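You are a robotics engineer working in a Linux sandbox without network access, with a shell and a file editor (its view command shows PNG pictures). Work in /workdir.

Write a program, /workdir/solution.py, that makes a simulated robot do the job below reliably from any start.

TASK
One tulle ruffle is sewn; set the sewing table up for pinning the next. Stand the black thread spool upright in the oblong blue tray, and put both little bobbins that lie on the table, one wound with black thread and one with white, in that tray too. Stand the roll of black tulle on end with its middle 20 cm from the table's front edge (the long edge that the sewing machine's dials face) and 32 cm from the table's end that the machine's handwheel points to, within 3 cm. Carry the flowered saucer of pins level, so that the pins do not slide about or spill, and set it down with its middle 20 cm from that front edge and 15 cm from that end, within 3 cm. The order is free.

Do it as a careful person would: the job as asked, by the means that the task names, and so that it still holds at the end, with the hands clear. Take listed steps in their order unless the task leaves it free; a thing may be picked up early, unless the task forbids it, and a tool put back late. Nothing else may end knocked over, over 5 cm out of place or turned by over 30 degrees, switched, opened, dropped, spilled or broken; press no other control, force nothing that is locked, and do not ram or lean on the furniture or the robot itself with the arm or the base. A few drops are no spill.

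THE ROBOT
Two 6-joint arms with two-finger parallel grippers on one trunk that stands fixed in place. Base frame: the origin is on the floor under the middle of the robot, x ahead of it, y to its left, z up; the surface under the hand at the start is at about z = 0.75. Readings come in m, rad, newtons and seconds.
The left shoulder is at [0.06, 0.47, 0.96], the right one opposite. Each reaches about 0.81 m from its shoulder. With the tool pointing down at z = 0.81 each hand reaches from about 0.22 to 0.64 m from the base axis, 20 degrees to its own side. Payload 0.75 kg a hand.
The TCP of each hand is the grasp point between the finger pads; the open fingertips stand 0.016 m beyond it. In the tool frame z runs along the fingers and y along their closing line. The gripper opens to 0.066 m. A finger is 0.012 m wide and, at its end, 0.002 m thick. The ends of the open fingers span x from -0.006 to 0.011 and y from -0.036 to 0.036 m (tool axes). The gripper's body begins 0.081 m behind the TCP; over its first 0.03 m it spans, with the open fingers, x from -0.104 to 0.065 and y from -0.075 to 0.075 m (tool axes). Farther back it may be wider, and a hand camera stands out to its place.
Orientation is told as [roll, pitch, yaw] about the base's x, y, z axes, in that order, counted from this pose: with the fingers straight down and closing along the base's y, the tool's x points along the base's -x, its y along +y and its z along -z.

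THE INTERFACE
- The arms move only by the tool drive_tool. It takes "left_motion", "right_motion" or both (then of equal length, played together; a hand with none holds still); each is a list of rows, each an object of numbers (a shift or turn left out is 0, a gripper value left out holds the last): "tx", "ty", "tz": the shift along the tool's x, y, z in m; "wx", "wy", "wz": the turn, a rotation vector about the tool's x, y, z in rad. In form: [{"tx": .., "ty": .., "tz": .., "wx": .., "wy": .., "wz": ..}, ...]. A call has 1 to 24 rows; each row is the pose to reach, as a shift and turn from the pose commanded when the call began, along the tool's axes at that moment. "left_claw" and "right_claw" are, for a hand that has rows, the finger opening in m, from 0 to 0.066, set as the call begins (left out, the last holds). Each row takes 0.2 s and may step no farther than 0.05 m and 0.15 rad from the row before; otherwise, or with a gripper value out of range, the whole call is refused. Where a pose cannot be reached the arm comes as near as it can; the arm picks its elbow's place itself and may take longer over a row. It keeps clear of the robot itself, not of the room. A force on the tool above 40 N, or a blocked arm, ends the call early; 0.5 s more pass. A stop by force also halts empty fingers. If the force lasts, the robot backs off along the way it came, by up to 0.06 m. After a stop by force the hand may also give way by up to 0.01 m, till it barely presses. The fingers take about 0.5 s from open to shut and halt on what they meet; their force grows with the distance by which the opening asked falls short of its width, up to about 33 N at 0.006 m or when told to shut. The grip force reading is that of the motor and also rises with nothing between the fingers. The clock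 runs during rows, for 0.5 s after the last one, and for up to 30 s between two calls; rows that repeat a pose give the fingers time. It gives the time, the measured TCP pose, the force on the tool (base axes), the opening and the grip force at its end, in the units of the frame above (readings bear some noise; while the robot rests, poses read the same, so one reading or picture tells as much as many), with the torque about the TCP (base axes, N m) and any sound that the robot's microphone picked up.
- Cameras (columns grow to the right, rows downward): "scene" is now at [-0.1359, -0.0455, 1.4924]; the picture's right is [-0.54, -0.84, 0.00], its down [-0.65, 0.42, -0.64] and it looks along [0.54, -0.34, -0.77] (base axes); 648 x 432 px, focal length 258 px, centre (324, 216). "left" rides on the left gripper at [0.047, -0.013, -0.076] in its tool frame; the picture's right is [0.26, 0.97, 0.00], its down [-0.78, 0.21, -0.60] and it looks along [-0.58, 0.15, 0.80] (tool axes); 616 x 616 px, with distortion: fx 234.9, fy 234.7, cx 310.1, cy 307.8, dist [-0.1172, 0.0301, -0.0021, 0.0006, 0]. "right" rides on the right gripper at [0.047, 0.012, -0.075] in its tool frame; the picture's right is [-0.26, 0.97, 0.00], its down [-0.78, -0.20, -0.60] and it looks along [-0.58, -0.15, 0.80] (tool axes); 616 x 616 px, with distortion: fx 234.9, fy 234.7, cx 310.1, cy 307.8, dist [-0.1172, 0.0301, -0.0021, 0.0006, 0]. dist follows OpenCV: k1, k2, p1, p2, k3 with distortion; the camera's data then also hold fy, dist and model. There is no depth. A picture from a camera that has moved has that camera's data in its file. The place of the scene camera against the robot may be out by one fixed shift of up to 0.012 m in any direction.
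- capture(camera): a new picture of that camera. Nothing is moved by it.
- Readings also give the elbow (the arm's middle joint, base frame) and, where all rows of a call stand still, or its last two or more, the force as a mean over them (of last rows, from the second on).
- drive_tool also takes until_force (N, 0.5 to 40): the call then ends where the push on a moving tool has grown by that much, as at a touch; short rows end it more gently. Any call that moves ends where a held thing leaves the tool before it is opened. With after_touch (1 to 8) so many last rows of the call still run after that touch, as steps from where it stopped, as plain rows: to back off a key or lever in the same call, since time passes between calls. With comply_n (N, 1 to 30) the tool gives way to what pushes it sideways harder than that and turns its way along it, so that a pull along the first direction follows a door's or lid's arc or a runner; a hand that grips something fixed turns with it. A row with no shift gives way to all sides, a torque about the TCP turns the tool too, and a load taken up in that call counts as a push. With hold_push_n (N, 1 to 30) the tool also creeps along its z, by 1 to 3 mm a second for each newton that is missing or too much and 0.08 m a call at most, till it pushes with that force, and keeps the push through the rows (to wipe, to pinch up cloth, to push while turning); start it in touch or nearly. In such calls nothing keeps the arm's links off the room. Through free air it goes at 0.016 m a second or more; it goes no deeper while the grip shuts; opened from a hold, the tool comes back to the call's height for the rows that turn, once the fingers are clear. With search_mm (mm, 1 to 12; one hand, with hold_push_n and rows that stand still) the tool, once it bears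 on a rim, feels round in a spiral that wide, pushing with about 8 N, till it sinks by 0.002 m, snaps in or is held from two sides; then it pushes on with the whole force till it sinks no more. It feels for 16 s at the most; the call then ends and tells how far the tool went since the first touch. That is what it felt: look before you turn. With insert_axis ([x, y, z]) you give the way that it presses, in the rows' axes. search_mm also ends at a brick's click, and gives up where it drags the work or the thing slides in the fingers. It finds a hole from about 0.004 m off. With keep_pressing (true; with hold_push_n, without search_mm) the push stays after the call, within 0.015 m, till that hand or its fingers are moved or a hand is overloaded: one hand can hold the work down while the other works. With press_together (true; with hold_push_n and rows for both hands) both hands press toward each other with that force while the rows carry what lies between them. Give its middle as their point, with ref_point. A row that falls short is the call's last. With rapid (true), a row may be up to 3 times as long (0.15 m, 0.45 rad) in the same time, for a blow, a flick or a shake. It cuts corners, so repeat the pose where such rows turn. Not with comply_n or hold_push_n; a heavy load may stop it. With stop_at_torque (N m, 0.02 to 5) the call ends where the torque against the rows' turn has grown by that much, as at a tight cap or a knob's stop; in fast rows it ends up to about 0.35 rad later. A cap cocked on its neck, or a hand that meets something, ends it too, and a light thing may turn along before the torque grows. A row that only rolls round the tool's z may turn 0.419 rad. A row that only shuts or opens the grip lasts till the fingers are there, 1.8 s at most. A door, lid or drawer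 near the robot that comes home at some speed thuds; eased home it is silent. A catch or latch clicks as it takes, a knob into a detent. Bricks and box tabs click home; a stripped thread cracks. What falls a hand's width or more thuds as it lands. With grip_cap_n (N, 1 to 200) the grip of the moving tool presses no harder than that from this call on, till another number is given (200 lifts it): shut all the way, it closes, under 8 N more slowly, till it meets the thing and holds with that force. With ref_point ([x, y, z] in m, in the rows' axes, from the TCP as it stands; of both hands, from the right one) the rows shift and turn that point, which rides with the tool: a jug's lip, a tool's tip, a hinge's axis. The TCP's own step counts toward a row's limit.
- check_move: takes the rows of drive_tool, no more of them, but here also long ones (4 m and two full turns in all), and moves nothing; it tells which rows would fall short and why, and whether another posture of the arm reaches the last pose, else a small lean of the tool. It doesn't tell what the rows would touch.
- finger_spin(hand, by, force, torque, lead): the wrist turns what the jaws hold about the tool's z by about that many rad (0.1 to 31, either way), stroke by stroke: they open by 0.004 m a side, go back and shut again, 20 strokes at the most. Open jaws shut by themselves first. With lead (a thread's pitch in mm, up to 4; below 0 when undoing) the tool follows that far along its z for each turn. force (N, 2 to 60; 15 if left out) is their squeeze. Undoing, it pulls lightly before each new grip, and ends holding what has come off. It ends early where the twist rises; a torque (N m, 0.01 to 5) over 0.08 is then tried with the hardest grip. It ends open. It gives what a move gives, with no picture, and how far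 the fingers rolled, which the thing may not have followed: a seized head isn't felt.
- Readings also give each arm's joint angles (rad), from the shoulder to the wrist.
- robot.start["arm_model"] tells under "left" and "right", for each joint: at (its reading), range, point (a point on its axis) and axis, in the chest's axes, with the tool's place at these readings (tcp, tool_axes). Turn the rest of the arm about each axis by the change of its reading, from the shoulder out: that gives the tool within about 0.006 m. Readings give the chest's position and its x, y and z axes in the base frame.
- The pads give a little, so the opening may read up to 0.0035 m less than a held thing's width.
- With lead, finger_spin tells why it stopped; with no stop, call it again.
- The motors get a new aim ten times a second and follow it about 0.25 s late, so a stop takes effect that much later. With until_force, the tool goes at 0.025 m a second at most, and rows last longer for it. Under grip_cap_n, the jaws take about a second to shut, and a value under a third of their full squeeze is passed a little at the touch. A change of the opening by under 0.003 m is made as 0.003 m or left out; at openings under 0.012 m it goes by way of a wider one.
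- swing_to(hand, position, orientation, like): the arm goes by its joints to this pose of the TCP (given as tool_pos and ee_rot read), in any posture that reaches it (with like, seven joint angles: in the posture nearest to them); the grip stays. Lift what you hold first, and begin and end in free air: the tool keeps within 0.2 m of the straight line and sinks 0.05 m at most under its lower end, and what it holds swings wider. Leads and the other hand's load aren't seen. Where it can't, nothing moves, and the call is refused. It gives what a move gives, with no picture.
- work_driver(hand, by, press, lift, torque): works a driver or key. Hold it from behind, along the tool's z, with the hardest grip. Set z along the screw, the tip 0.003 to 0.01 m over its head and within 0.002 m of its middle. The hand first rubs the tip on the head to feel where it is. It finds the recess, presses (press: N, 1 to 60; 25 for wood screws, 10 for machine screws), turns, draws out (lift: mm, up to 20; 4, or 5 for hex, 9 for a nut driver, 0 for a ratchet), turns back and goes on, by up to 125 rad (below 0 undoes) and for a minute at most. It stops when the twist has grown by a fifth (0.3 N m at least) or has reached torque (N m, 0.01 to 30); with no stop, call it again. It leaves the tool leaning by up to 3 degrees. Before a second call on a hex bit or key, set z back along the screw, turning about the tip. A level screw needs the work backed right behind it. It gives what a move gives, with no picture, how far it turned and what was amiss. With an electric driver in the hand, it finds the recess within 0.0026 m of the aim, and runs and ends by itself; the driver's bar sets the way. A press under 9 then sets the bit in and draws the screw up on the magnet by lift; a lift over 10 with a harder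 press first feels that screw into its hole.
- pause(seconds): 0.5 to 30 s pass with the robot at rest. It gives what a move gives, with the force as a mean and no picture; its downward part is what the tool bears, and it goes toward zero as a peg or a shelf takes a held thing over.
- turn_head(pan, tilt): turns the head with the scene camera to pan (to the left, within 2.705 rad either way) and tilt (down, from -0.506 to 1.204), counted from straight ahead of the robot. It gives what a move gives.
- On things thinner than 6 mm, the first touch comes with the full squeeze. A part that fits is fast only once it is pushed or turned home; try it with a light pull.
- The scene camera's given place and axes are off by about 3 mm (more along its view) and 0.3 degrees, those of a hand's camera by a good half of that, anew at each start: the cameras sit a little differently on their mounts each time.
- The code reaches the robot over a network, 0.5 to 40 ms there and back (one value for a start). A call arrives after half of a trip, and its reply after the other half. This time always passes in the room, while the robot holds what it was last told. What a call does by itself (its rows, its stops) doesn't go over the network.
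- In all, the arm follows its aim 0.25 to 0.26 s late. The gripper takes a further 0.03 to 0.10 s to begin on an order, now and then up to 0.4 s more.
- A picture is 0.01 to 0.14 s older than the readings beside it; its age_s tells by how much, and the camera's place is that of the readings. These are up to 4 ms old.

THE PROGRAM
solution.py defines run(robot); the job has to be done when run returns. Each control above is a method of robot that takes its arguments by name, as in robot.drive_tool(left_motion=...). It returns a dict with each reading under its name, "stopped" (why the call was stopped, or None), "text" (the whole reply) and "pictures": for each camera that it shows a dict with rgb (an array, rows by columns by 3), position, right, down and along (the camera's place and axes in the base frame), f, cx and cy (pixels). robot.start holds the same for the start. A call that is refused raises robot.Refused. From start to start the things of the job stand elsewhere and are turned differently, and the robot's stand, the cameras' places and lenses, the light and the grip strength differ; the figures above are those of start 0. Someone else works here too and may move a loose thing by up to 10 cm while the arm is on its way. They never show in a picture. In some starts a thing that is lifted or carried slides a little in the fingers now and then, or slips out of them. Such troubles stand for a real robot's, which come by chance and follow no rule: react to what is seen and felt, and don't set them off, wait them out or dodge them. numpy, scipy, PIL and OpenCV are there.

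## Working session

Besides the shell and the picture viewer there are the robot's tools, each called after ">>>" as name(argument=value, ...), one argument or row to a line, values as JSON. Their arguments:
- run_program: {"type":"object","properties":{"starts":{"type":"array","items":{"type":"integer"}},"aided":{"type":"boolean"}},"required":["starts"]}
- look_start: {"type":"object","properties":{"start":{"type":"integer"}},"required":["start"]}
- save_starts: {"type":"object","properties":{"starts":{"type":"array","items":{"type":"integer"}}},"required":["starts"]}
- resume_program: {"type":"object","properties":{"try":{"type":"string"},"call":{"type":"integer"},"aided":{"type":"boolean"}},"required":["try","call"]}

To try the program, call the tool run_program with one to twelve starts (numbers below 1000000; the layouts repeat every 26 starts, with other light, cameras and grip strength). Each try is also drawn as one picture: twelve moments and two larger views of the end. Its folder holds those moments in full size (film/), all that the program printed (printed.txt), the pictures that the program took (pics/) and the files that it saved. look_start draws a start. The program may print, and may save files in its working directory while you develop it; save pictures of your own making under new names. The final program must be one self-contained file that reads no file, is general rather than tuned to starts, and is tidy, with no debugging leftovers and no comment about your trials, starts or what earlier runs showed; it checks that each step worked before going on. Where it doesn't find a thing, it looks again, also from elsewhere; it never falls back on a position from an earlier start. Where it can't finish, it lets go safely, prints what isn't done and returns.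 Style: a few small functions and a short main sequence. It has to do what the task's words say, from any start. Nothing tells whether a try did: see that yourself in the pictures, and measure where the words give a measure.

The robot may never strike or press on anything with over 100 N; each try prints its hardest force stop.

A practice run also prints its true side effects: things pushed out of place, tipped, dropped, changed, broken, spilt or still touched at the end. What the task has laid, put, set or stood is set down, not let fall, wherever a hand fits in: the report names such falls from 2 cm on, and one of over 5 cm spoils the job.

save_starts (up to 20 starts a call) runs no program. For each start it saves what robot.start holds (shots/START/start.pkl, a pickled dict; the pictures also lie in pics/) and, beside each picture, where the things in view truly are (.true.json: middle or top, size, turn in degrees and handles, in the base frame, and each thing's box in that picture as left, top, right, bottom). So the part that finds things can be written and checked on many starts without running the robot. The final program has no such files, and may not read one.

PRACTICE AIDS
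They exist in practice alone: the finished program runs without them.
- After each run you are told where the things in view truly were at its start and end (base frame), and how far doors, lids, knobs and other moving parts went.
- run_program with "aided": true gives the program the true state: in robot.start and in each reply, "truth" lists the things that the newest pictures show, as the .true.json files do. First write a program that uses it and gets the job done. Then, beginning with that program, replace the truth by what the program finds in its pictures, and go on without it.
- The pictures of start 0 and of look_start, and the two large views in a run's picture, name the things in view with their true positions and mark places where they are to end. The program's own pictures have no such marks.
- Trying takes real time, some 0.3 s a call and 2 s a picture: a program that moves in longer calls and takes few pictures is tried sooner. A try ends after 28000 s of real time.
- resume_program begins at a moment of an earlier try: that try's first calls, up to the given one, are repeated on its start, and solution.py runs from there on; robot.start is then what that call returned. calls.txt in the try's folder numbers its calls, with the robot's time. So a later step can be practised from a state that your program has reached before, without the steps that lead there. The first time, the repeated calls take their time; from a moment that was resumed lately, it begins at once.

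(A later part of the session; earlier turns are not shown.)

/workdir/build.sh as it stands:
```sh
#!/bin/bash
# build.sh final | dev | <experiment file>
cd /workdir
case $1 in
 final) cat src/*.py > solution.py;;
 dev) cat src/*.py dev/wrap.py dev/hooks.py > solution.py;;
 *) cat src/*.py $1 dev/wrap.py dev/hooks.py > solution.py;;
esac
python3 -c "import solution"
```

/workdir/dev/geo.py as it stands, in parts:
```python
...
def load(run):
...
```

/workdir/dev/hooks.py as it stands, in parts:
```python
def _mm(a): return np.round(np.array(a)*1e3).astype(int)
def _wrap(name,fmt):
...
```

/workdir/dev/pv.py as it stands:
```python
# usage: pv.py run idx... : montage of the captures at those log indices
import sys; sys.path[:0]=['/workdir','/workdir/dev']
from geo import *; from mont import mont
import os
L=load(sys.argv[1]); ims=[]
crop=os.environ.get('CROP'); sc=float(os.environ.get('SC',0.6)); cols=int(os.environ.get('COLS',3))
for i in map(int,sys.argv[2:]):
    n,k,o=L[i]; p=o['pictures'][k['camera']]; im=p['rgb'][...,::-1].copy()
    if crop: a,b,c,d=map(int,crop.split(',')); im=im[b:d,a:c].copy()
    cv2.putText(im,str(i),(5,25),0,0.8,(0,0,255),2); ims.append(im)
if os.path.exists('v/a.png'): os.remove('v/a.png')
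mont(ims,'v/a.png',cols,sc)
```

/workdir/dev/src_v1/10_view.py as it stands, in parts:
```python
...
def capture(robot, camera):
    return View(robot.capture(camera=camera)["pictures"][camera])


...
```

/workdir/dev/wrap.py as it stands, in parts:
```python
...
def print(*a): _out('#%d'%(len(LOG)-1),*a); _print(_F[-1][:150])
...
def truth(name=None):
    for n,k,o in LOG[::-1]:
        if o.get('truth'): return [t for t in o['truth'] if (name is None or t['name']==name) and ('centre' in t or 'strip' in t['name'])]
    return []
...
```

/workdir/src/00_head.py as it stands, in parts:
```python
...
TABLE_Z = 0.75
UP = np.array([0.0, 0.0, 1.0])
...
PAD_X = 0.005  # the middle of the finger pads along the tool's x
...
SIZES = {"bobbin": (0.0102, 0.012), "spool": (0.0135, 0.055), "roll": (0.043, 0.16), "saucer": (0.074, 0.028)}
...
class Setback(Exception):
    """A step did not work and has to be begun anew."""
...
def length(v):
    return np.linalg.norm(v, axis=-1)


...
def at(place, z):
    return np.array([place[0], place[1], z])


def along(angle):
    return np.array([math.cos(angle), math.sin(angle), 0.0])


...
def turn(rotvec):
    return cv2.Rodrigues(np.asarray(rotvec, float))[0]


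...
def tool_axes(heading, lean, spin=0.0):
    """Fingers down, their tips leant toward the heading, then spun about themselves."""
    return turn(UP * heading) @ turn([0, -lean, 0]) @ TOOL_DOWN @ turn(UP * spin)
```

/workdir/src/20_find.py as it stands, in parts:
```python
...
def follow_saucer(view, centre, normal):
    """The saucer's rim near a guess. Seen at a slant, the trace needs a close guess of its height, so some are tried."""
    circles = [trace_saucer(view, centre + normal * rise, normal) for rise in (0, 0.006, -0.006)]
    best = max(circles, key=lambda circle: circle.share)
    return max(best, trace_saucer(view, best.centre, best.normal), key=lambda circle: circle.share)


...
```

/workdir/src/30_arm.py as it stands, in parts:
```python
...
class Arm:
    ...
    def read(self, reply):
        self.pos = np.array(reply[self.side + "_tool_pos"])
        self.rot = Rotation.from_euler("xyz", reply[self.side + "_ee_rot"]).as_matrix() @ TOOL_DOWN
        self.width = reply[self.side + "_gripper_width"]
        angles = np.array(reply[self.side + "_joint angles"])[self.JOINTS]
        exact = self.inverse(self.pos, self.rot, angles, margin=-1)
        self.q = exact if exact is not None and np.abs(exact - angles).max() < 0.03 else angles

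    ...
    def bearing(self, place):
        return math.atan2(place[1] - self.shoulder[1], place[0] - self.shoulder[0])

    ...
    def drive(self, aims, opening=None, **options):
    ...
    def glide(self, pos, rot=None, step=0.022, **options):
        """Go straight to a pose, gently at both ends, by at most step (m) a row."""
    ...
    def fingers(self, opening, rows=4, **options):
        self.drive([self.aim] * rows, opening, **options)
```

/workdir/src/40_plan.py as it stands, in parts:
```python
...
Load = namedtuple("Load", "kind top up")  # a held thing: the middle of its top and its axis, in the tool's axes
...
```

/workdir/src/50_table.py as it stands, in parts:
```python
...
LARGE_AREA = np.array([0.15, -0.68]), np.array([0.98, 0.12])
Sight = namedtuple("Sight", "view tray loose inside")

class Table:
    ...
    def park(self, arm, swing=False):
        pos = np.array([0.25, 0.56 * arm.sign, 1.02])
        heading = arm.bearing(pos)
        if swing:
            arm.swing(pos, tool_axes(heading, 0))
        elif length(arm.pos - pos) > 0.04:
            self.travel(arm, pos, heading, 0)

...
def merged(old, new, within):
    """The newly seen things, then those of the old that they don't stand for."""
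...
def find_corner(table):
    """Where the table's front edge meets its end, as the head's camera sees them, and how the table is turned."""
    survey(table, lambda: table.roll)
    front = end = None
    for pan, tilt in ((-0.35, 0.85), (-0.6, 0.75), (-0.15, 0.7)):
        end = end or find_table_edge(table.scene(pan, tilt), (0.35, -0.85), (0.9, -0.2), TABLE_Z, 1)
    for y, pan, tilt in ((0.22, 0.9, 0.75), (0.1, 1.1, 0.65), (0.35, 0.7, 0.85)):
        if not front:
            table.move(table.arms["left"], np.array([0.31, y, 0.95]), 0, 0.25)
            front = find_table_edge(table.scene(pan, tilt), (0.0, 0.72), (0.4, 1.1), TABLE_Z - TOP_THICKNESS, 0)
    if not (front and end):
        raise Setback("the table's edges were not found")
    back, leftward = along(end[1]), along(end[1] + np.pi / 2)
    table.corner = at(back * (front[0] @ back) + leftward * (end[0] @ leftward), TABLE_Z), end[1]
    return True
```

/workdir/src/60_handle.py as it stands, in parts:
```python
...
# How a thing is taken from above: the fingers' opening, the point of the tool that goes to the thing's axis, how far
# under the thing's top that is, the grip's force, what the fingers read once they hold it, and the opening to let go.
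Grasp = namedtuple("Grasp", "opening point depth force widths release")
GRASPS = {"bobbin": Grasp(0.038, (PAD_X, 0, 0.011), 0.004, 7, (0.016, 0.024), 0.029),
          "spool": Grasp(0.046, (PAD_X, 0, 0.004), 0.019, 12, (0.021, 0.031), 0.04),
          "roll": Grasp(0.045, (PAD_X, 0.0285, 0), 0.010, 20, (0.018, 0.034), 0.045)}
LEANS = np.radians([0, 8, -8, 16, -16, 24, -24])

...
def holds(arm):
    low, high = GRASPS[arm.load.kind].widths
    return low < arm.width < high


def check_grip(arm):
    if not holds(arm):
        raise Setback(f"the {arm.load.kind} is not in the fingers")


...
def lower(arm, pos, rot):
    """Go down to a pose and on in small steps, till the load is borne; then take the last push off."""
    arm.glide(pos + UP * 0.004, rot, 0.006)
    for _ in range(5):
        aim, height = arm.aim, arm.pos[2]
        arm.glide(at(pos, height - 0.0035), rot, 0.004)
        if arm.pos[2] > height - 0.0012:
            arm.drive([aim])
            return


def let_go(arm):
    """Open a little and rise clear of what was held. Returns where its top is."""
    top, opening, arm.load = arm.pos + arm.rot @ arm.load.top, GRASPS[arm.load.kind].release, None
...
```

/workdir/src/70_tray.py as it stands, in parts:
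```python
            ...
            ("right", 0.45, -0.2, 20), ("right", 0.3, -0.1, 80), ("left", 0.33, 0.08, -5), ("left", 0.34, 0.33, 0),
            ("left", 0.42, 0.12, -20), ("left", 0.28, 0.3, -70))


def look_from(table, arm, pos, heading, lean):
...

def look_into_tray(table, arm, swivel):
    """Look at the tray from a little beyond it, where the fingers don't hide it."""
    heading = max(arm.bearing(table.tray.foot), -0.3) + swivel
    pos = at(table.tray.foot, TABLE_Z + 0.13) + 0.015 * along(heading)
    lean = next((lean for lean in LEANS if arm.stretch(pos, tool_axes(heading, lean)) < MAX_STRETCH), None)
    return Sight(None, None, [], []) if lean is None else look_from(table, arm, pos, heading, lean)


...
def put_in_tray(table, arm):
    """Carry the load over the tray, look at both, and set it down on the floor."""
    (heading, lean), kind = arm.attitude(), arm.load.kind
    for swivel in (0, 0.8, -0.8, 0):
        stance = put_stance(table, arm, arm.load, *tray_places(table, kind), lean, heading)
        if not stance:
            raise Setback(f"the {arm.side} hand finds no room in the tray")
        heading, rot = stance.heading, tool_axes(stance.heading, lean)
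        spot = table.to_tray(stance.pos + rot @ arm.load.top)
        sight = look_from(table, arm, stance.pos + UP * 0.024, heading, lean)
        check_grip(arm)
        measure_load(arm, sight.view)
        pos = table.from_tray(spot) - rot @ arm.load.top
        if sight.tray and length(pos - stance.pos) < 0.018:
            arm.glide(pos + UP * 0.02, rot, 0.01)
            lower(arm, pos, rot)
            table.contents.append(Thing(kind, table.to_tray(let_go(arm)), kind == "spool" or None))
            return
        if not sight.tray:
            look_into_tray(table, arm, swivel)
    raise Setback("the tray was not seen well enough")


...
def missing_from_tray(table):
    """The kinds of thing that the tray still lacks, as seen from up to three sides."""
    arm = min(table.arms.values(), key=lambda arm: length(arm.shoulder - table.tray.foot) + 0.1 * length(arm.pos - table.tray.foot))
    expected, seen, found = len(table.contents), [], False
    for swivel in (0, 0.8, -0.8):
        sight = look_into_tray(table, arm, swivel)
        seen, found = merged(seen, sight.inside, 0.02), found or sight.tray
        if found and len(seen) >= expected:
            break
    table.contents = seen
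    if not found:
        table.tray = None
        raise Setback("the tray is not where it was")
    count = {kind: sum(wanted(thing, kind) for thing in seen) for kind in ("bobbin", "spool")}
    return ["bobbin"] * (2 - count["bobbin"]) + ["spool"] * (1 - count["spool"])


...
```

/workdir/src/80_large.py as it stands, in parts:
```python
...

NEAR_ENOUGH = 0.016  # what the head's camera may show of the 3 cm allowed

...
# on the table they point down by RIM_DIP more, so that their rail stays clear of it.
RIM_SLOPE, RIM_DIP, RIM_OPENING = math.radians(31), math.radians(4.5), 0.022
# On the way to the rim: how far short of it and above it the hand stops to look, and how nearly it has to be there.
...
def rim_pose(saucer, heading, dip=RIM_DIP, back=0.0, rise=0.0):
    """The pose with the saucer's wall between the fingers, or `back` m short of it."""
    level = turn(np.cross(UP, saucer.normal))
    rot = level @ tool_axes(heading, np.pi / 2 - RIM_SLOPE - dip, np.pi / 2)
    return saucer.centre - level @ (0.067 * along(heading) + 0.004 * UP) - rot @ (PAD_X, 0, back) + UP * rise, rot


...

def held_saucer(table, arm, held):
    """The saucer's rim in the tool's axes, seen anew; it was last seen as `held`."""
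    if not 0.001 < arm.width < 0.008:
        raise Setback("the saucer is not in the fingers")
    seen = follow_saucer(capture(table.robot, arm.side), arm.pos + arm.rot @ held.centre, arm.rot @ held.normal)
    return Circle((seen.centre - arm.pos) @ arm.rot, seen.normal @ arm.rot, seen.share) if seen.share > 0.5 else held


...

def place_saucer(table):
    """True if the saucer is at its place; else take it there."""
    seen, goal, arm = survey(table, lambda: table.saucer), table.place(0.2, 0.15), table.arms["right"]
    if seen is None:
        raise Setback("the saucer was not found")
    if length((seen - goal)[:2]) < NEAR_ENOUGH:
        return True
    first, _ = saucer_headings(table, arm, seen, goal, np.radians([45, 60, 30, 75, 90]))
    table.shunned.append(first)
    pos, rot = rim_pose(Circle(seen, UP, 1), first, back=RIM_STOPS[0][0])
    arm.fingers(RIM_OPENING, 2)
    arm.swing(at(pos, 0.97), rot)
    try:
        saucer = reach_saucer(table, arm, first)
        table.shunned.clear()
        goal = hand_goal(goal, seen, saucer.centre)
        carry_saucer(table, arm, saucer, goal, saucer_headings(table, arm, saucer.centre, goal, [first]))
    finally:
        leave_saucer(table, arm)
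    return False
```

```bash
cd /workdir && python3 - <<'EOF'
def sub(path, old, new):
    s=open(path).read()
    assert s.count(old)==1, (path, s.count(old), old)
    open(path,'w').write(s.replace(old,new))
s=open('src/80_large.py').read()
a=s.index('def held_saucer'); b=s.index('def place_saucer')
s=s[:a]+'''def watch_saucer(table, arm):
    """See anew how the saucer sits in the fingers."""
    check_grip(arm)
    seen = follow_saucer(capture(table.robot, arm.side), arm.pos + arm.rot @ arm.load.top, arm.rot @ arm.load.up)
    if seen.share > 0.5:
        arm.load = Load("saucer", (seen.centre - arm.pos) @ arm.rot, seen.normal @ arm.rot)


def carry_saucer(table, arm, saucer, goal, headings):
    """Pinch the saucer, lift it a little and carry it over the goal in short legs, levelling it for each."""
    pos, rot = rim_pose(saucer, headings[0], 0)
    way = at(goal, TABLE_Z + SIZES["saucer"][1]) - saucer.centre
    arm.load = Load("saucer", (saucer.centre - pos) @ rot, saucer.normal @ rot)
    arm.fingers(0.0, 4, grip_cap_n=10)
    arm.fingers(0.0, 2, grip_cap_n=200)
    for share in (0, *np.linspace(0, 1, 2 + int(length(way) / 0.13))):
        rot = tool_axes(np.interp(share, (0, 1), headings), np.pi / 2 - RIM_SLOPE, np.pi / 2)
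        rot = turn(np.cross(rot @ arm.load.up, saucer.normal)) @ rot
        arm.glide(saucer.centre + way * share + UP * 0.018 - rot @ arm.load.top, rot, 0.011 if share else 0.004)
        watch_saucer(table, arm)
        if arm.load.top[2] > 0.068 and share < 1:
            raise Setback("the saucer is sliding out of the fingers")


def land_saucer(table, arm):
    """Lower the saucer, its far side first, till the table tips it back in the fingers or pries them open."""
    hang, width, dipped = arm.load.up, arm.width, arm.rot @ turn([RIM_DIP, 0, 0])
    pos = at(arm.pos, TABLE_Z + SIZES["saucer"][1] - (arm.rot @ arm.load.top)[2])
    for rise in np.arange(0.016, -0.012, -0.0025):
        arm.glide(pos + UP * rise, dipped, 0.004)
        if arm.width < width + 0.0005:
            watch_saucer(table, arm)
        if arm.width >= width + 0.0005 or np.cross(hang, arm.load.up)[0] < -RIM_DIP / 2:
            return


def leave_saucer(table, arm):
    """Land the saucer if it is held, open the fingers bit by bit, draw them off its rim and park."""
    try:
        if arm.load and holds(arm):
            land_saucer(table, arm)
    finally:
        for opening in (0.0065, 0.0105, 0.015, RIM_OPENING) if arm.load else ():
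            arm.fingers(opening, 2)
        arm.load = None
        if arm.pos[2] < TABLE_Z + 0.045:
            arm.glide(arm.pos - 0.045 * arm.rot[:, 2], step=0.008)
        arm.glide(at(arm.pos, 0.97), step=0.03)
        table.park(arm, swing=True)


'''+s[b:]
s=s.replace("math.radians(31), math.radians(4.5), 0.022","math.radians(32), math.radians(4.5), 0.022").replace("NEAR_ENOUGH = 0.016","NEAR_ENOUGH = 0.015")
open('src/80_large.py','w').write(s)
sub('src/60_handle.py','''    low, high = GRASPS[arm.load.kind].widths
    return low < arm.width < high''','''    low, high = HELD_WIDTHS[arm.load.kind]
    return low < arm.width < high''')
sub('src/60_handle.py','''# under the thing's top that is, the grip's force, what the fingers read once they hold it, and the opening to let go.
Grasp = namedtuple("Grasp", "opening point depth force widths release")
GRASPS = {"bobbin": Grasp(0.038, (PAD_X, 0, 0.011), 0.004, 7, (0.016, 0.024), 0.029),
          "spool": Grasp(0.046, (PAD_X, 0, 0.004), 0.019, 12, (0.021, 0.031), 0.04),
          "roll": Grasp(0.045, (PAD_X, 0.0285, 0), 0.010, 20, (0.018, 0.034), 0.045)}
''','''# under the thing's top that is, the grip's force, and the opening to let go.
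Grasp = namedtuple("Grasp", "opening point depth force release")
GRASPS = {"bobbin": Grasp(0.038, (PAD_X, 0, 0.011), 0.004, 7, 0.029),
          "spool": Grasp(0.046, (PAD_X, 0, 0.004), 0.019, 12, 0.04),
          "roll": Grasp(0.045, (PAD_X, 0.0285, 0), 0.010, 20, 0.045)}
HELD_WIDTHS = {"bobbin": (0.016, 0.024), "spool": (0.021, 0.031), "roll": (0.018, 0.034), "saucer": (0.001, 0.008)}
''')
sub('src/60_handle.py','''        if arm.pos[2] > height - 0.0012:
            arm.drive([aim])
            return
''','''        if arm.pos[2] > height - 0.0012:
            arm.drive([aim])
            break
    if arm.pos[2] > pos[2] + 0.009:
        arm.glide(arm.pos + UP * 0.015, step=0.006)
        raise Setback(f"something is under the {arm.load.kind}")
''')
sub('src/50_table.py','''    back, leftward = along(end[1]), along(end[1] + np.pi / 2)
    table.corner = at(back * (front[0] @ back) + leftward * (end[0] @ leftward), TABLE_Z), end[1]
''','''    yaw = end[1] if abs(end[1]) > SLANT_NOISE else 0.0
    back, leftward = along(yaw), along(yaw + np.pi / 2)
    table.corner = at(back * (front[0] @ back + EDGE_INSET) + leftward * (end[0] @ leftward + EDGE_INSET), TABLE_Z), yaw
''')
sub('src/50_table.py','''Sight = namedtuple''','''EDGE_INSET, SLANT_NOISE = 0.004, 0.015  # an edge shows this far out in a picture (m), and up to this much aslant (rad)
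Sight = namedtuple''')
sub('src/70_tray.py','''def look_into_tray(table, arm, swivel):
    """Look at the tray from a little beyond it, where the fingers don't hide it."""
    heading = max(arm.bearing(table.tray.foot), -0.3) + swivel
    pos = at(table.tray.foot, TABLE_Z + 0.13) + 0.015 * along(heading)
''','''def look_into_tray(table, arm, swivel, beyond):
    """Look at the tray from a little beyond it, where the fingers don't hide it."""
    heading = max(arm.bearing(table.tray.foot), -0.3) + swivel
    pos = at(table.tray.foot, TABLE_Z + 0.13) + beyond * along(heading)
''')
sub('src/70_tray.py','''            ("left", 0.42, 0.12, -20), ("left", 0.28, 0.3, -70))
''','''            ("left", 0.42, 0.12, -20), ("left", 0.28, 0.3, -70))
TRAY_LOOKS = ((0, 0.02), (0.6, 0.045), (-0.6, 0.03), (0, 0.055))  # the hand's swivel, and how far beyond the tray it is
''')
sub('src/70_tray.py','''    for swivel in (0, 0.8, -0.8, 0):
        stance''','''    for look in TRAY_LOOKS:
        stance''')
sub('src/70_tray.py','''            look_into_tray(table, arm, swivel)
    raise''','''            look_into_tray(table, arm, *look)
    raise''')
sub('src/70_tray.py','''as seen from up to three sides''','''as seen from several sides if need be''')
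sub('src/70_tray.py','''    expected, seen, found = len(table.contents), [], False
    for swivel in (0, 0.8, -0.8):
        sight = look_into_tray(table, arm, swivel)
        seen, found = merged(seen, sight.inside, 0.02), found or sight.tray
        if found and len(seen) >= expected:
            break
''','''    expected, seen, found = len(table.contents), [], False
    for look in TRAY_LOOKS:
        sight = look_into_tray(table, arm, *look)
        seen, found = merged(seen, sight.inside, 0.02), found or sight.tray
        if found and len(seen) >= (3 if any(thing.kind == "spool" for thing in seen) else expected):
            break
''')
h=open('dev/hooks.py').read()
import re
h=re.sub(r"_wrap\('held_saucer'.*\n","_wrap('watch_saucer',lambda r,table,arm:'w%.4f c%s roll %.1f pitch %.1f z%d true%s'%(arm.width,_mm(arm.load.top),np.degrees(arm.load.up[0]),np.degrees(math.asin(-arm.load.up[2])),arm.pos[2]*1e3,[(t['centre'][2],t['tilt']) for t in truth('flowered saucer')]))\n",h)
open('dev/hooks.py','w').write(h)
EOF
python3 - <<'EOF'
import numpy as np
f=lambda p:np.array([0,np.cos(p),-np.sin(p)])
print(np.cross(f(.56),f(.6)))
EOF
./build.sh dev
```

```text
[-0.03998933  0.          0.        ]
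```

>>> run_program(
  starts=[53,54,56,57,58,59],
  aided=true,
)

```text
start 53: the program ran to its end; ended at 1346 s after 665 calls; force stops 0; side effects: none; picture: runs/017_start53/film.png
truly, at the start (base frame, m): thread spool middle [0.461, 0.172, 0.777], turned -129.0 degrees; bobbin tray top [0.286, 0.046, 0.752], turned 16.0 degrees; wound bobbin middle [0.406, 0.116, 0.756], turned 42.0 degrees; wound bobbin middle [0.425, 0.04, 0.756], turned -63.0 degrees; tulle roll middle [0.585, -0.299, 0.83], turned -173.0 degrees; sewing table front strip top [0.36, 0.348, 0.75], turned -90.0 degrees; flowered saucer middle [0.75, -0.312, 0.764], turned -27.0 degrees; bobbin tray middle [0.286, 0.046, 0.758], turned 16.0 degrees; thread spool middle [0.41, 0.298, 0.777], turned -90.0 degrees
truly, at the end (base frame, m): thread spool middle [0.461, 0.172, 0.777], turned -129.0 degrees; bobbin tray top [0.286, 0.045, 0.752], turned 16.0 degrees; wound bobbin middle [0.365, 0.083, 0.756], turned -40.0 degrees; wound bobbin middle [0.278, 0.07, 0.76], turned -140.0 degrees; tulle roll middle [0.419, -0.154, 0.83], turned -149.0 degrees; sewing table front strip top [0.36, 0.348, 0.75], turned -90.0 degrees; flowered saucer middle [0.424, -0.322, 0.764], turned 4.0 degrees; sewing pin middle [0.404, -0.307, 0.757], turned -131.0 degrees; thread spool middle [0.41, 0.298, 0.777], turned -90.0 degrees
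truly, parts that move: starch spray trigger turns from 0 (shut) to 22 (open) degrees: -0 at the start, -0 to -0 on the way, -0 at the end; stitch length dial turns from 0 (shut) to 180 (open) degrees: 60 at the start, 60 to 60 on the way, 60 at the end; power switch turns from -14 (shut) to 14 (open) degrees: 14 at the start, 14 to 14 on the way, 14 at the end; stitch pattern dial turns from 0 (shut) to 180 (open) degrees: 0 at the start, 0 to 0 on the way, 0 at the end; bobbin winder slides from 0 (shut) to 8 (open) mm: 0 at the start, 0 to 0 on the way, 0 at the end; handwheel turns from 0 (shut) to 360 (open) degrees: -0 at the start, -0 to -0 on the way, -0 at the end; starch spray trigger turns from 0 (shut) to 22 (open) degrees: -0 at the start, -0 to -0 on the way, -0 at the end; starch spray trigger turns from 0 (shut) to 22 (open) degrees: -0 at the start, -0 to -0 on the way, -0 at the end
#25 Setback: the bobbin is not where it was
#88 Setback: the tray was not seen well enough
#106 Setback: the bobbin is not where it was
#142 Setback: the tray was not seen well enough
#185 Setback: the tray was not seen well enough
#228 Setback: the tray was not seen well enough
#269 Setback: the tray was not seen well enough
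#393 Setback: the tray was not seen well enough
#436 Setback: the tray was not seen well enough
#478 Setback: the tray was not seen well enough
#522 Setback: the tray was not seen well enough
#567 Setback: the tray was not seen well enough
#609 Setback: the tray was not seen well enough
#652 Setback: the tray was not seen well enough
#665 Not done: bobbins and spool into the tray

start 54: the program ran to its end; ended at 297 s after 169 calls; force stops 0; side effects: none; picture: runs/017_start54/film.png
truly, at the start (base frame, m): thread spool middle [0.304, 0.094, 0.777], turned 143.0 degrees; bobbin tray top [0.327, 0.0, 0.752], turned 88.0 degrees; wound bobbin middle [0.245, -0.02, 0.756], turned -165.0 degrees; wound bobbin middle [0.33, -0.108, 0.756], turned -171.0 degrees; tulle roll middle [0.562, -0.309, 0.83], turned -97.0 degrees; sewing table front strip top [0.26, 0.298, 0.75], turned -90.0 degrees; flowered saucer middle [0.732, -0.278, 0.764], turned -90.0 degrees; bobbin tray middle [0.327, 0.0, 0.758], turned 88.0 degrees; gathered tulle ruffle middle [0.543, -0.029, 0.78], its own corners [[0.497, -0.117, 0.751], [0.504, 0.058, 0.786], [0.504, 0.068, 0.812], [0.496, -0.09, 0.816]], 44% lying open; thread spool middle [0.31, 0.248, 0.777], turned -90.0 degrees; reverse lever middle [0.776, 0.061, 0.976], slid to -0.0 (shut 0.0, open 0.012); speed slider middle [0.78, 0.005, 0.959], slid to 0.022 (shut 0.022, open 0.044); start stop button middle [0.782, 0.133, 0.973], slid to -0.0 (shut 0.0, open 0.002); stitch length dial middle [0.773, -0.131, 0.971], turned to 60.0 degrees (shut 0.0, open 180.0)
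truly, at the end (base frame, m): thread spool middle [0.324, 0.009, 0.781], turned 127.0 degrees; bobbin tray top [0.327, 0.0, 0.752], turned 88.0 degrees; wound bobbin middle [0.346, -0.01, 0.76], turned -103.0 degrees; wound bobbin middle [0.299, 0.001, 0.76], turned 135.0 degrees; tulle roll middle [0.316, -0.203, 0.83], turned -80.0 degrees; sewing table front strip top [0.26, 0.298, 0.75], turned -90.0 degrees; flowered saucer middle [0.318, -0.369, 0.764], turned -63.0 degrees; sewing pin middle [0.303, -0.362, 0.757], turned -136.0 degrees; sewing pin middle [0.314, -0.347, 0.757], turned -9.0 degrees; sewing pin middle [0.324, -0.345, 0.757], turned 163.0 degrees; sewing machine plug middle [0.45, -0.515, 0.668], turned 0.0 degrees; thread spool middle [0.31, 0.248, 0.777], turned -90.0 degrees
truly, parts that move: reverse lever slides from 0 (shut) to 12 (open) mm: -0 at the start, -0 to -0 on the way, -0 at the end; speed slider slides from 22 (shut) to 44 (open) mm: 22 at the start, 22 to 22 on the way, 22 at the end; start stop button slides from 0 (shut) to 2 (open) mm: -0 at the start, -0 to -0 on the way, -0 at the end; stitch length dial turns from 0 (shut) to 180 (open) degrees: 60 at the start, 60 to 60 on the way, 60 at the end; accessory drawer slides from 0 (shut) to 48 (open) mm: 0 at the start, 0 to 0 on the way, 0 at the end; stitch pattern dial turns from 0 (shut) to 180 (open) degrees: 0 at the start, 0 to 0 on the way, 0 at the end; starch spray trigger turns from 0 (shut) to 22 (open) degrees: -0 at the start, -0 to -0 on the way, -0 at the end; handwheel turns from 0 (shut) to 360 (open) degrees: -0 at the start, -0 to -0 on the way, -0 at the end

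start 56: the program ran to its end; ended at 378 s after 206 calls; force stops 0; side effects: none; picture: runs/017_start56/film.png
truly, at the start (base frame, m): thread spool middle [0.313, 0.188, 0.777], turned 22.0 degrees; bobbin tray top [0.284, 0.045, 0.752], turned -10.0 degrees; wound bobbin middle [0.419, -0.204, 0.756], turned 2.0 degrees; wound bobbin middle [0.369, 0.03, 0.756], turned 177.0 degrees; tulle roll middle [0.609, -0.298, 0.83], turned -76.0 degrees; sewing table front strip top [0.31, 0.298, 0.75], turned -90.0 degrees; flowered saucer middle [0.752, -0.289, 0.764], turned -92.0 degrees; bobbin tray middle [0.284, 0.045, 0.758], turned -10.0 degrees; thread spool middle [0.36, 0.248, 0.777], turned -90.0 degrees; gathered tulle ruffle middle [0.593, -0.029, 0.78], its own corners [[0.547, -0.117, 0.751], [0.554, 0.058, 0.786], [0.554, 0.068, 0.812], [0.546, -0.09, 0.816]], 44% lying open
truly, at the end (base frame, m): thread spool middle [0.301, 0.047, 0.781], turned -9.0 degrees; bobbin tray top [0.288, 0.04, 0.752], turned -9.0 degrees; wound bobbin middle [0.294, 0.077, 0.76], turned 8.0 degrees; wound bobbin middle [0.285, 0.013, 0.76], turned 109.0 degrees; tulle roll middle [0.372, -0.203, 0.83], turned -61.0 degrees; sewing table front strip top [0.31, 0.298, 0.75], turned -90.0 degrees; flowered saucer middle [0.371, -0.379, 0.764], turned -64.0 degrees; thread spool middle [0.36, 0.248, 0.777], turned -90.0 degrees
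truly, parts that move: stitch pattern dial turns from 0 (shut) to 180 (open) degrees: 0 at the start, 0 to 0 on the way, 0 at the end; stitch length dial turns from 0 (shut) to 180 (open) degrees: 60 at the start, 60 to 60 on the way, 60 at the end; power switch turns from -14 (shut) to 14 (open) degrees: 14 at the start, 14 to 14 on the way, 14 at the end; speed slider slides from 22 (shut) to 44 (open) mm: 22 at the start, 22 to 22 on the way, 22 at the end; starch spray trigger turns from 0 (shut) to 22 (open) degrees: -0 at the start, -0 to -0 on the way, -0 at the end; handwheel turns from 0 (shut) to 360 (open) degrees: -0 at the start, -0 to -0 on the way, -0 at the end; starch spray trigger turns from 0 (shut) to 22 (open) degrees: -0 at the start, -0 to -0 on the way, -0 at the end; starch spray trigger turns from 0 (shut) to 22 (open) degrees: -0 at the start, -0 to -0 on the way, -0 at the end
#57 Setback: the bobbin is not where it was

start 57: the program ran to its end; ended at 280 s after 159 calls; force stops 0; side effects: none; picture: runs/017_start57/film.png
truly, at the start (base frame, m): thread spool middle [0.435, 0.217, 0.777], turned -161.0 degrees; bobbin tray top [0.322, 0.211, 0.752], turned 7.0 degrees; wound bobbin middle [0.26, 0.057, 0.756], turned -80.0 degrees; wound bobbin middle [0.277, 0.014, 0.756], turned 127.0 degrees; tulle roll middle [0.54, -0.24, 0.83], turned -90.0 degrees; sewing table front strip top [0.31, 0.398, 0.75], turned -90.0 degrees; flowered saucer middle [0.7, -0.288, 0.764], turned -34.0 degrees; bobbin tray middle [0.322, 0.211, 0.758], turned 7.0 degrees; gathered tulle ruffle middle [0.593, 0.07, 0.78], its own corners [[0.547, -0.018, 0.751], [0.554, 0.158, 0.786], [0.554, 0.168, 0.812], [0.546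, 0.01, 0.816]], 44% lying open; thread spool middle [0.36, 0.348, 0.777], turned -90.0 degrees
truly, at the end (base frame, m): thread spool middle [0.318, 0.206, 0.781], turned -164.0 degrees; bobbin tray top [0.323, 0.21, 0.752], turned 7.0 degrees; wound bobbin middle [0.33, 0.176, 0.76], turned -134.0 degrees; wound bobbin middle [0.32, 0.239, 0.76], turned 64.0 degrees; tulle roll middle [0.372, -0.102, 0.83], turned -70.0 degrees; sewing table front strip top [0.31, 0.398, 0.75], turned -90.0 degrees; flowered saucer middle [0.372, -0.268, 0.764], turned -5.0 degrees; thread spool middle [0.36, 0.348, 0.777], turned -90.0 degrees; sewing pin middle [0.358, -0.278, 0.757], turned -78.0 degrees; sewing pin middle [0.366, -0.278, 0.757], turned -84.0 degrees; sewing pin middle [0.378, -0.282, 0.757], turned -47.0 degrees; sewing pin middle [0.378, -0.279, 0.757], turned -47.0 degrees; sewing pin middle [0.361, -0.272, 0.757], turned 98.0 degrees; sewing pin middle [0.386, -0.278, 0.757], turned 127.0 degrees; sewing pin middle [0.351, -0.261, 0.757], turned 47.0 degrees; sewing pin middle [0.372, -0.266, 0.757], turned 131.0 degrees
truly, parts that move: accessory drawer slides from 0 (shut) to 48 (open) mm: 0 at the start, 0 to 0 on the way, 0 at the end; reverse lever slides from 0 (shut) to 12 (open) mm: -0 at the start, -0 to -0 on the way, -0 at the end; start stop button slides from 0 (shut) to 2 (open) mm: -0 at the start, -0 to -0 on the way, -0 at the end; starch spray trigger turns from 0 (shut) to 22 (open) degrees: -0 at the start, -0 to -0 on the way, -0 at the end; stitch length dial turns from 0 (shut) to 180 (open) degrees: 60 at the start, 60 to 60 on the way, 60 at the end; power switch turns from -14 (shut) to 14 (open) degrees: 14 at the start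, 14 to 14 on the way, 14 at the end; stitch pattern dial turns from 0 (shut) to 180 (open) degrees: 0 at the start, 0 to 0 on the way, 0 at the end; bobbin winder slides from 0 (shut) to 8 (open) mm: 0 at the start, 0 to 0 on the way, 0 at the end

start 58: the program ran to its end; ended at 45 s after 35 calls; force stops 0; side effects: none; picture: runs/017_start58/film.png
truly, at the start (base frame, m): thread spool middle [0.478, 0.181, 0.777], turned -2.0 degrees; bobbin tray top [0.432, -0.001, 0.752], turned -21.0 degrees; wound bobbin middle [0.414, -0.216, 0.756], turned -104.0 degrees; wound bobbin middle [0.247, -0.093, 0.756], turned -46.0 degrees; tulle roll middle [0.571, -0.396, 0.83], turned -102.0 degrees; sewing table front strip top [0.36, 0.248, 0.75], turned -90.0 degrees; flowered saucer middle [0.748, -0.348, 0.764], turned -104.0 degrees; bobbin tray middle [0.432, -0.001, 0.758], turned -21.0 degrees; thread spool middle [0.41, 0.198, 0.777], turned -90.0 degrees; gathered tulle ruffle middle [0.643, -0.079, 0.78], its own corners [[0.597, -0.167, 0.751], [0.604, 0.008, 0.786], [0.604, 0.018, 0.812], [0.596, -0.14, 0.816]], 44% lying open
truly, at the end (base frame, m): thread spool middle [0.478, 0.181, 0.777], turned -2.0 degrees; bobbin tray top [0.432, -0.001, 0.752], turned -21.0 degrees; wound bobbin middle [0.414, -0.216, 0.756], turned -104.0 degrees; wound bobbin middle [0.247, -0.093, 0.756], turned -46.0 degrees; tulle roll middle [0.571, -0.396, 0.83], turned -102.0 degrees; sewing table front strip top [0.36, 0.248, 0.75], turned -90.0 degrees; flowered saucer middle [0.748, -0.348, 0.764], turned -104.0 degrees
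#13 Setback: the tray is not where it was
#16 Setback: the tray is not where it was
#17 Setback: the tray is not where it was
#18 Setback: the tray is not where it was
#19 Setback: the tray is not where it was
#20 Setback: the tray is not where it was
#21 Setback: the tray is not where it was
#22 Setback: no hand gets the roll to its place
#23 Setback: no hand gets the roll to its place
#24 Setback: no hand gets the roll to its place
#25 Setback: no hand gets the roll to its place
#26 Setback: no hand gets the roll to its place
#27 Setback: no hand gets the roll to its place
#28 Setback: no hand gets the roll to its place
#29 Setback: there is no way for the saucer
#30 Setback: there is no way for the saucer
#31 Setback: there is no way for the saucer
#32 Setback: there is no way for the saucer
#33 Setback: there is no way for the saucer
#34 Setback: there is no way for the saucer
#35 Setback: there is no way for the saucer
#35 Not done: bobbins and spool into the tray
#35 Not done: roll to its place
#35 Not done: saucer to its place

start 59: the program ran to its end; ended at 406 s after 240 calls; force stops 0; side effects: none; picture: runs/017_start59/film.png
truly, at the start (base frame, m): thread spool middle [0.404, 0.234, 0.777], turned 5.0 degrees; bobbin tray top [0.37, 0.068, 0.752], turned -90.0 degrees; wound bobbin middle [0.406, 0.129, 0.756], turned -26.0 degrees; wound bobbin middle [0.227, -0.028, 0.756], turned -133.0 degrees; tulle roll middle [0.531, -0.308, 0.83], turned -94.0 degrees; sewing table front strip top [0.31, 0.348, 0.75], turned -90.0 degrees; flowered saucer middle [0.709, -0.284, 0.764], turned -106.0 degrees; bobbin tray middle [0.37, 0.068, 0.758], turned -90.0 degrees; gathered tulle ruffle middle [0.593, 0.02, 0.78],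 its own corners [[0.547, -0.068, 0.751], [0.554, 0.108, 0.786], [0.554, 0.118, 0.812], [0.546, -0.04, 0.816]], 44% lying open; thread spool middle [0.36, 0.298, 0.777], turned -90.0 degrees
truly, at the end (base frame, m): thread spool middle [0.37, 0.079, 0.781], turned 8.0 degrees; bobbin tray top [0.372, 0.071, 0.752], turned -90.0 degrees; wound bobbin middle [0.338, 0.074, 0.76], turned 65.0 degrees; wound bobbin middle [0.401, 0.069, 0.76], turned -159.0 degrees; tulle roll middle [0.362, -0.157, 0.83], turned -75.0 degrees; sewing table front strip top [0.31, 0.348, 0.75], turned -90.0 degrees; flowered saucer middle [0.373, -0.314, 0.764], turned -76.0 degrees; sewing pin middle [0.362, -0.312, 0.757], turned -156.0 degrees; thread spool middle [0.36, 0.298, 0.777], turned -90.0 degrees; sewing pin middle [0.374, -0.294, 0.757], turned -22.0 degrees; sewing pin middle [0.384, -0.294, 0.757], turned 150.0 degrees; sewing machine plug middle [0.5, -0.465, 0.668], turned 0.0 degrees
truly, parts that move: speed slider slides from 22 (shut) to 44 (open) mm: 22 at the start, 22 to 22 on the way, 22 at the end; reverse lever slides from 0 (shut) to 12 (open) mm: -0 at the start, -0 to -0 on the way, -0 at the end; accessory drawer slides from 0 (shut) to 48 (open) mm: 0 at the start, 0 to 0 on the way, 0 at the end; stitch pattern dial turns from 0 (shut) to 180 (open) degrees: 0 at the start, 0 to 0 on the way, 0 at the end; start stop button slides from 0 (shut) to 2 (open) mm: -0 at the start, -0 to -0 on the way, -0 at the end; bobbin cover slides from 0 (shut) to 34 (open) mm: 0 at the start, 0 to 0 on the way, 0 at the end; stitch length dial turns from 0 (shut) to 180 (open) degrees: 60 at the start, 60 to 60 on the way, 60 at the end; starch spray trigger turns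 from 0 (shut) to 22 (open) degrees: -0 at the start, -0 to -0 on the way, -0 at the end
#47 Setback: the tray was not seen well enough
```

```bash
cd /workdir; head -16 runs/017_start58/trace.txt | cut -c1-200; echo; head -60 runs/017_start53/trace.txt | cut -c1-220
```

```text
#3-4 survey roll [ 584 -392  910]e[13  4  0] saucer [ 763 -344  778]e[15  4  0] tray [445   5 750]
#3-8 find_corner [ 232 -568  750] 0.0 e[12  2  0]
#10 look l tcp[309 220 949] tray None | sY[415 203 811]e[5 5 7] sK[480 188 814]e[ 2  7 10] | in 
#13 look r tcp[ 311 -183  950] tray None | b[255 -91 762]e[8 2 0] b[ 420 -215  764]e[6 1 2] | in 
#13 Setback: the tray is not where it was
#14-16 survey roll [ 582 -392  910]e[11  4  0] saucer [ 763 -344  778]e[15  4  0] tray [445   6 750]
#16 Setback: the tray is not where it was
#17-17 survey roll [ 584 -392  910]e[13  4  0] saucer [ 763 -344  778]e[15  4  0] tray [445   6 750]
#17 Setback: the tray is not where it was
#18-18 survey roll [ 582 -392  910]e[11  4  0] saucer [ 763 -344  778]e[15  4  0] tray [445   6 750]
#18 Setback: the tray is not where it was
#19-19 survey roll [ 582 -392  910]e[11  4  0] saucer [ 763 -344  778]e[15  4  0] tray [445   6 750]
#19 Setback: the tray is not where it was
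#20-20 survey roll [ 582 -392  910]e[11  4  0] saucer [ 763 -344  778]e[15  4  0] tray [445   5 750]
#20 Setback: the tray is not where it was
#21-21 survey roll [ 584 -392  910]e[13  4  0] saucer [ 763 -344  778]e[15  4  0] tray [445   5 750]

#3-4 survey roll [ 592 -308  910]e[ 7 -9  0] saucer [ 763 -322  778]e[ 13 -10   0] tray [292  44 750]
#3-8 find_corner [ 224 -484  750] 0.0 e[  4 -14   0]
#10 look l tcp[309 219 950] tray None | b[404 106 766]e[ -2 -10   4] b[422  32 770]e[-3 -8  8] sY[403 286 808]e[ -7 -12   3] sK[453 164 811]e[-8 -8  6] | in 
#13 look r tcp[ 310 -185  949] tray None | b[412  45 773]e[-13   5  11] b[390 121 766]e[-16   5   4] | in 
#17 look l tcp[311  39 879] tray [283  37 750]e[-3 -9  0] | b[417  33 766]e[-8 -7  4] | in 
#18-17 plan_transfer bobbin left h-39 l8 c1.8
#21 look l tcp[420  31 836] tray None | b[424  34 762]e[-1 -6  0] b[404 108 759]e[-2 -8 -3] | in 
#23 look l tcp[424  30 792] tray None | b[404 110 758]e[-2 -6 -4] b[421  37 763]e[-4 -3  1] | in 
#25 look l tcp[425  34 771] tray None | b[404 111 757]e[-2 -5 -5] | in 
#25 Setback: the bobbin is not where it was
#29 look l tcp[302  30 882] tray [282  37 750]e[-4 -9  0] | b[416  33 766]e[-9 -7  4] | in 
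#30-29 plan_transfer bobbin left h-3 l8 c2.1
#33 look l tcp[420  32 836] tray None | b[404 108 758]e[-2 -8 -4] b[423  33 762]e[-2 -7  0] | in 
#35 look l tcp[427  34 792] tray None | b[423  35 761]e[-2 -5 -1] b[403 110 758]e[-3 -6 -4] | in 
#37 look l tcp[426  35 768] tray None | b[403 111 757]e[-3 -5 -5] b[423  36 760]e[-2 -4 -2] | in 
#30-38 pick_up w0.0191 top[5 0 7] tcp[427  34 767]
#40-39 put_stance h-75 c2.3 pos[273  63 773]
#44 look l tcp[272  64 799] tray [285  38 750]e[-1 -8  0] | b[400 113 761]e[-6 -3 -1] | in 
#45-44 measure_load w0.0191 top[5 1 7] e[-2 -4 -2]T1
#46-50 lower off[ 2 -2 -2]
#56 look l tcp[303  31 881] tray [282  36 750]e[-4 -9  0] |  | in b[ 1 26 13]
#57-56 plan_transfer bobbin left h-22 l8 c0.3
#60 look l tcp[404 113 835] tray None | b[405 110 762]e[-1 -6  0] | in 
#62 look l tcp[408 109 793] tray None | b[404 112 761]e[-2 -4 -1] | in 
#64 look l tcp[408 110 770] tray None | b[404 113 761]e[-2 -3 -1] | in 
#57-65 pick_up w0.0187 top[4 0 6] tcp[406 111 767]
#67-66 put_stance h-75 c2.3 pos[293   3 773]
#70 look l tcp[293   2 796] tray None |  | in 
#71-70 measure_load w0.0187 top[3 0 7] e[-2 -4 -2]T1
#73 look l tcp[300  31 880] tray [282  37 750]e[-4 -8  0] |  | in b[ 1 25 13]
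#74-73 put_stance h-75 c1.9 pos[292   4 773]
#75 look l tcp[292   4 799] tray None |  | in 
#76-75 measure_load w0.0187 top[3 1 9] e[-2 -5 -2]T1
#78 look l tcp[325  49 880] tray [283  36 750]e[-3 -9  0] |  | in b[ 0 26 14]
#79-78 put_stance h-75 c1.9 pos[293   3 775]
#81 look l tcp[292   4 798] tray None |  | in 
#82-81 measure_load w0.0187 top[3 0 9] e[-2 -5 -2]T1
#83 look l tcp[301  12 878] tray [283  35 750]e[ -3 -10   0] | sK[450 162 801]e[-11 -10  -3] | in b[ 0 27 12]
#84-83 put_stance h-87 c1.9 pos[293   3 775]
#85 look l tcp[294   2 802] tray None |  | in 
#86-85 measure_load w0.0187 top[4 0 8] e[-2 -4 -2]T1
#88 look l tcp[336  19 881] tray [283  36 750]e[-3 -9  0] |  | in b[-1 26 12]
#88 Setback: the tray was not seen well enough
#89-88 put_stance h-31 c0.7 pos[369  77 770]
#90-94 lower off[ 0 -1 -2]
#100 look l tcp[304  28 882] tray [282  37 750]e[-4 -8  0] | b[363  74 760]e[-5 -8 -2] | in b[ 1 26 13]
#101-100 plan_transfer bobbin left h-17 l8 c0.3
#104 look l tcp[367  73 834] tray [284  38 750]e[-2 -7  0] | b[365  76 761]e[-3 -6 -1] | in 
#106 look l tcp[368  75 792] tray [284  40 750]e[-2 -5  0] | b[362  24 760]e[-1 -6 -2] | in 
#106 Setback: the bobbin is not where it was
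#110 look l tcp[303  34 883] tray [282  36 750]e[-4 -9  0] | b[358  22 763]e[-5 -8  1] | in b[ 1 26 13]
#111-110 plan_transfer bobbin left h28 l8 c1.7
#114 look l tcp[361  24 835] tray [284  34 750]e[ -2 -11   0] | b[359  23 760]e[-4 -7 -2] | in b[-1 30 11]
#116 look l tcp[363  23 792] tray [283  34 750]e[ -3 -11   0] | b[359  24 760]e[-4 -6 -2] | in b[ 1 32 11]
#118 look l tcp[361  27 767] tray None | b[359  26 759]e[-4 -4 -3] | in 
#111-119 pick_up w0.0199 top[4 0 6] tcp[362  27 766]
#121-120 put_stance h-75 c2.6 pos[292   0 773]
#125 look l tcp[292   2 796] tray None |  | in 
#126-125 measure_load w0.0187 top[ 4  0 13] e[-2 -6 -2]T5
#128 look l tcp[302  28 883] tray [282  36 750]e[-4 -9  0] |  | in b[ 1 26 13]
```

```bash
cd /workdir && grep -n -B3 Setback runs/017_start56/trace.txt runs/017_start59/trace.txt | cut -c1-220; COLS=3 SC=0.7 python3 dev/pv.py 017_start53 25 44 70 85 118 125
```

```text
runs/017_start56/trace.txt-20-#51 look l tcp[310  40 882] tray [297  45 750]e[9 5 0] | sK[331 185 813]e[18 -3  8] | in b[  2 -28  13]
runs/017_start56/trace.txt-21-#52-51 plan_transfer bobbin right h38 l16 c0.9
runs/017_start56/trace.txt-22-#57 look r tcp[ 415 -194  837] tray None | b[ 426 -150  765]e[-1  2  3] | in 
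runs/017_start56/trace.txt:23:#57 Setback: the bobbin is not where it was
--
runs/017_start59/trace.txt-24-#44 look l tcp[404  76 798] tray None |  | in 
runs/017_start59/trace.txt-25-#45-44 measure_load w0.0185 top[ 3  1 14] e[ 5  8 -3]T1
runs/017_start59/trace.txt-26-#47 look l tcp[420  62 881] tray [368  81 750]e[-2 13  0] |  | in 
runs/017_start59/trace.txt:27:#47 Setback: the tray was not seen well enough
```

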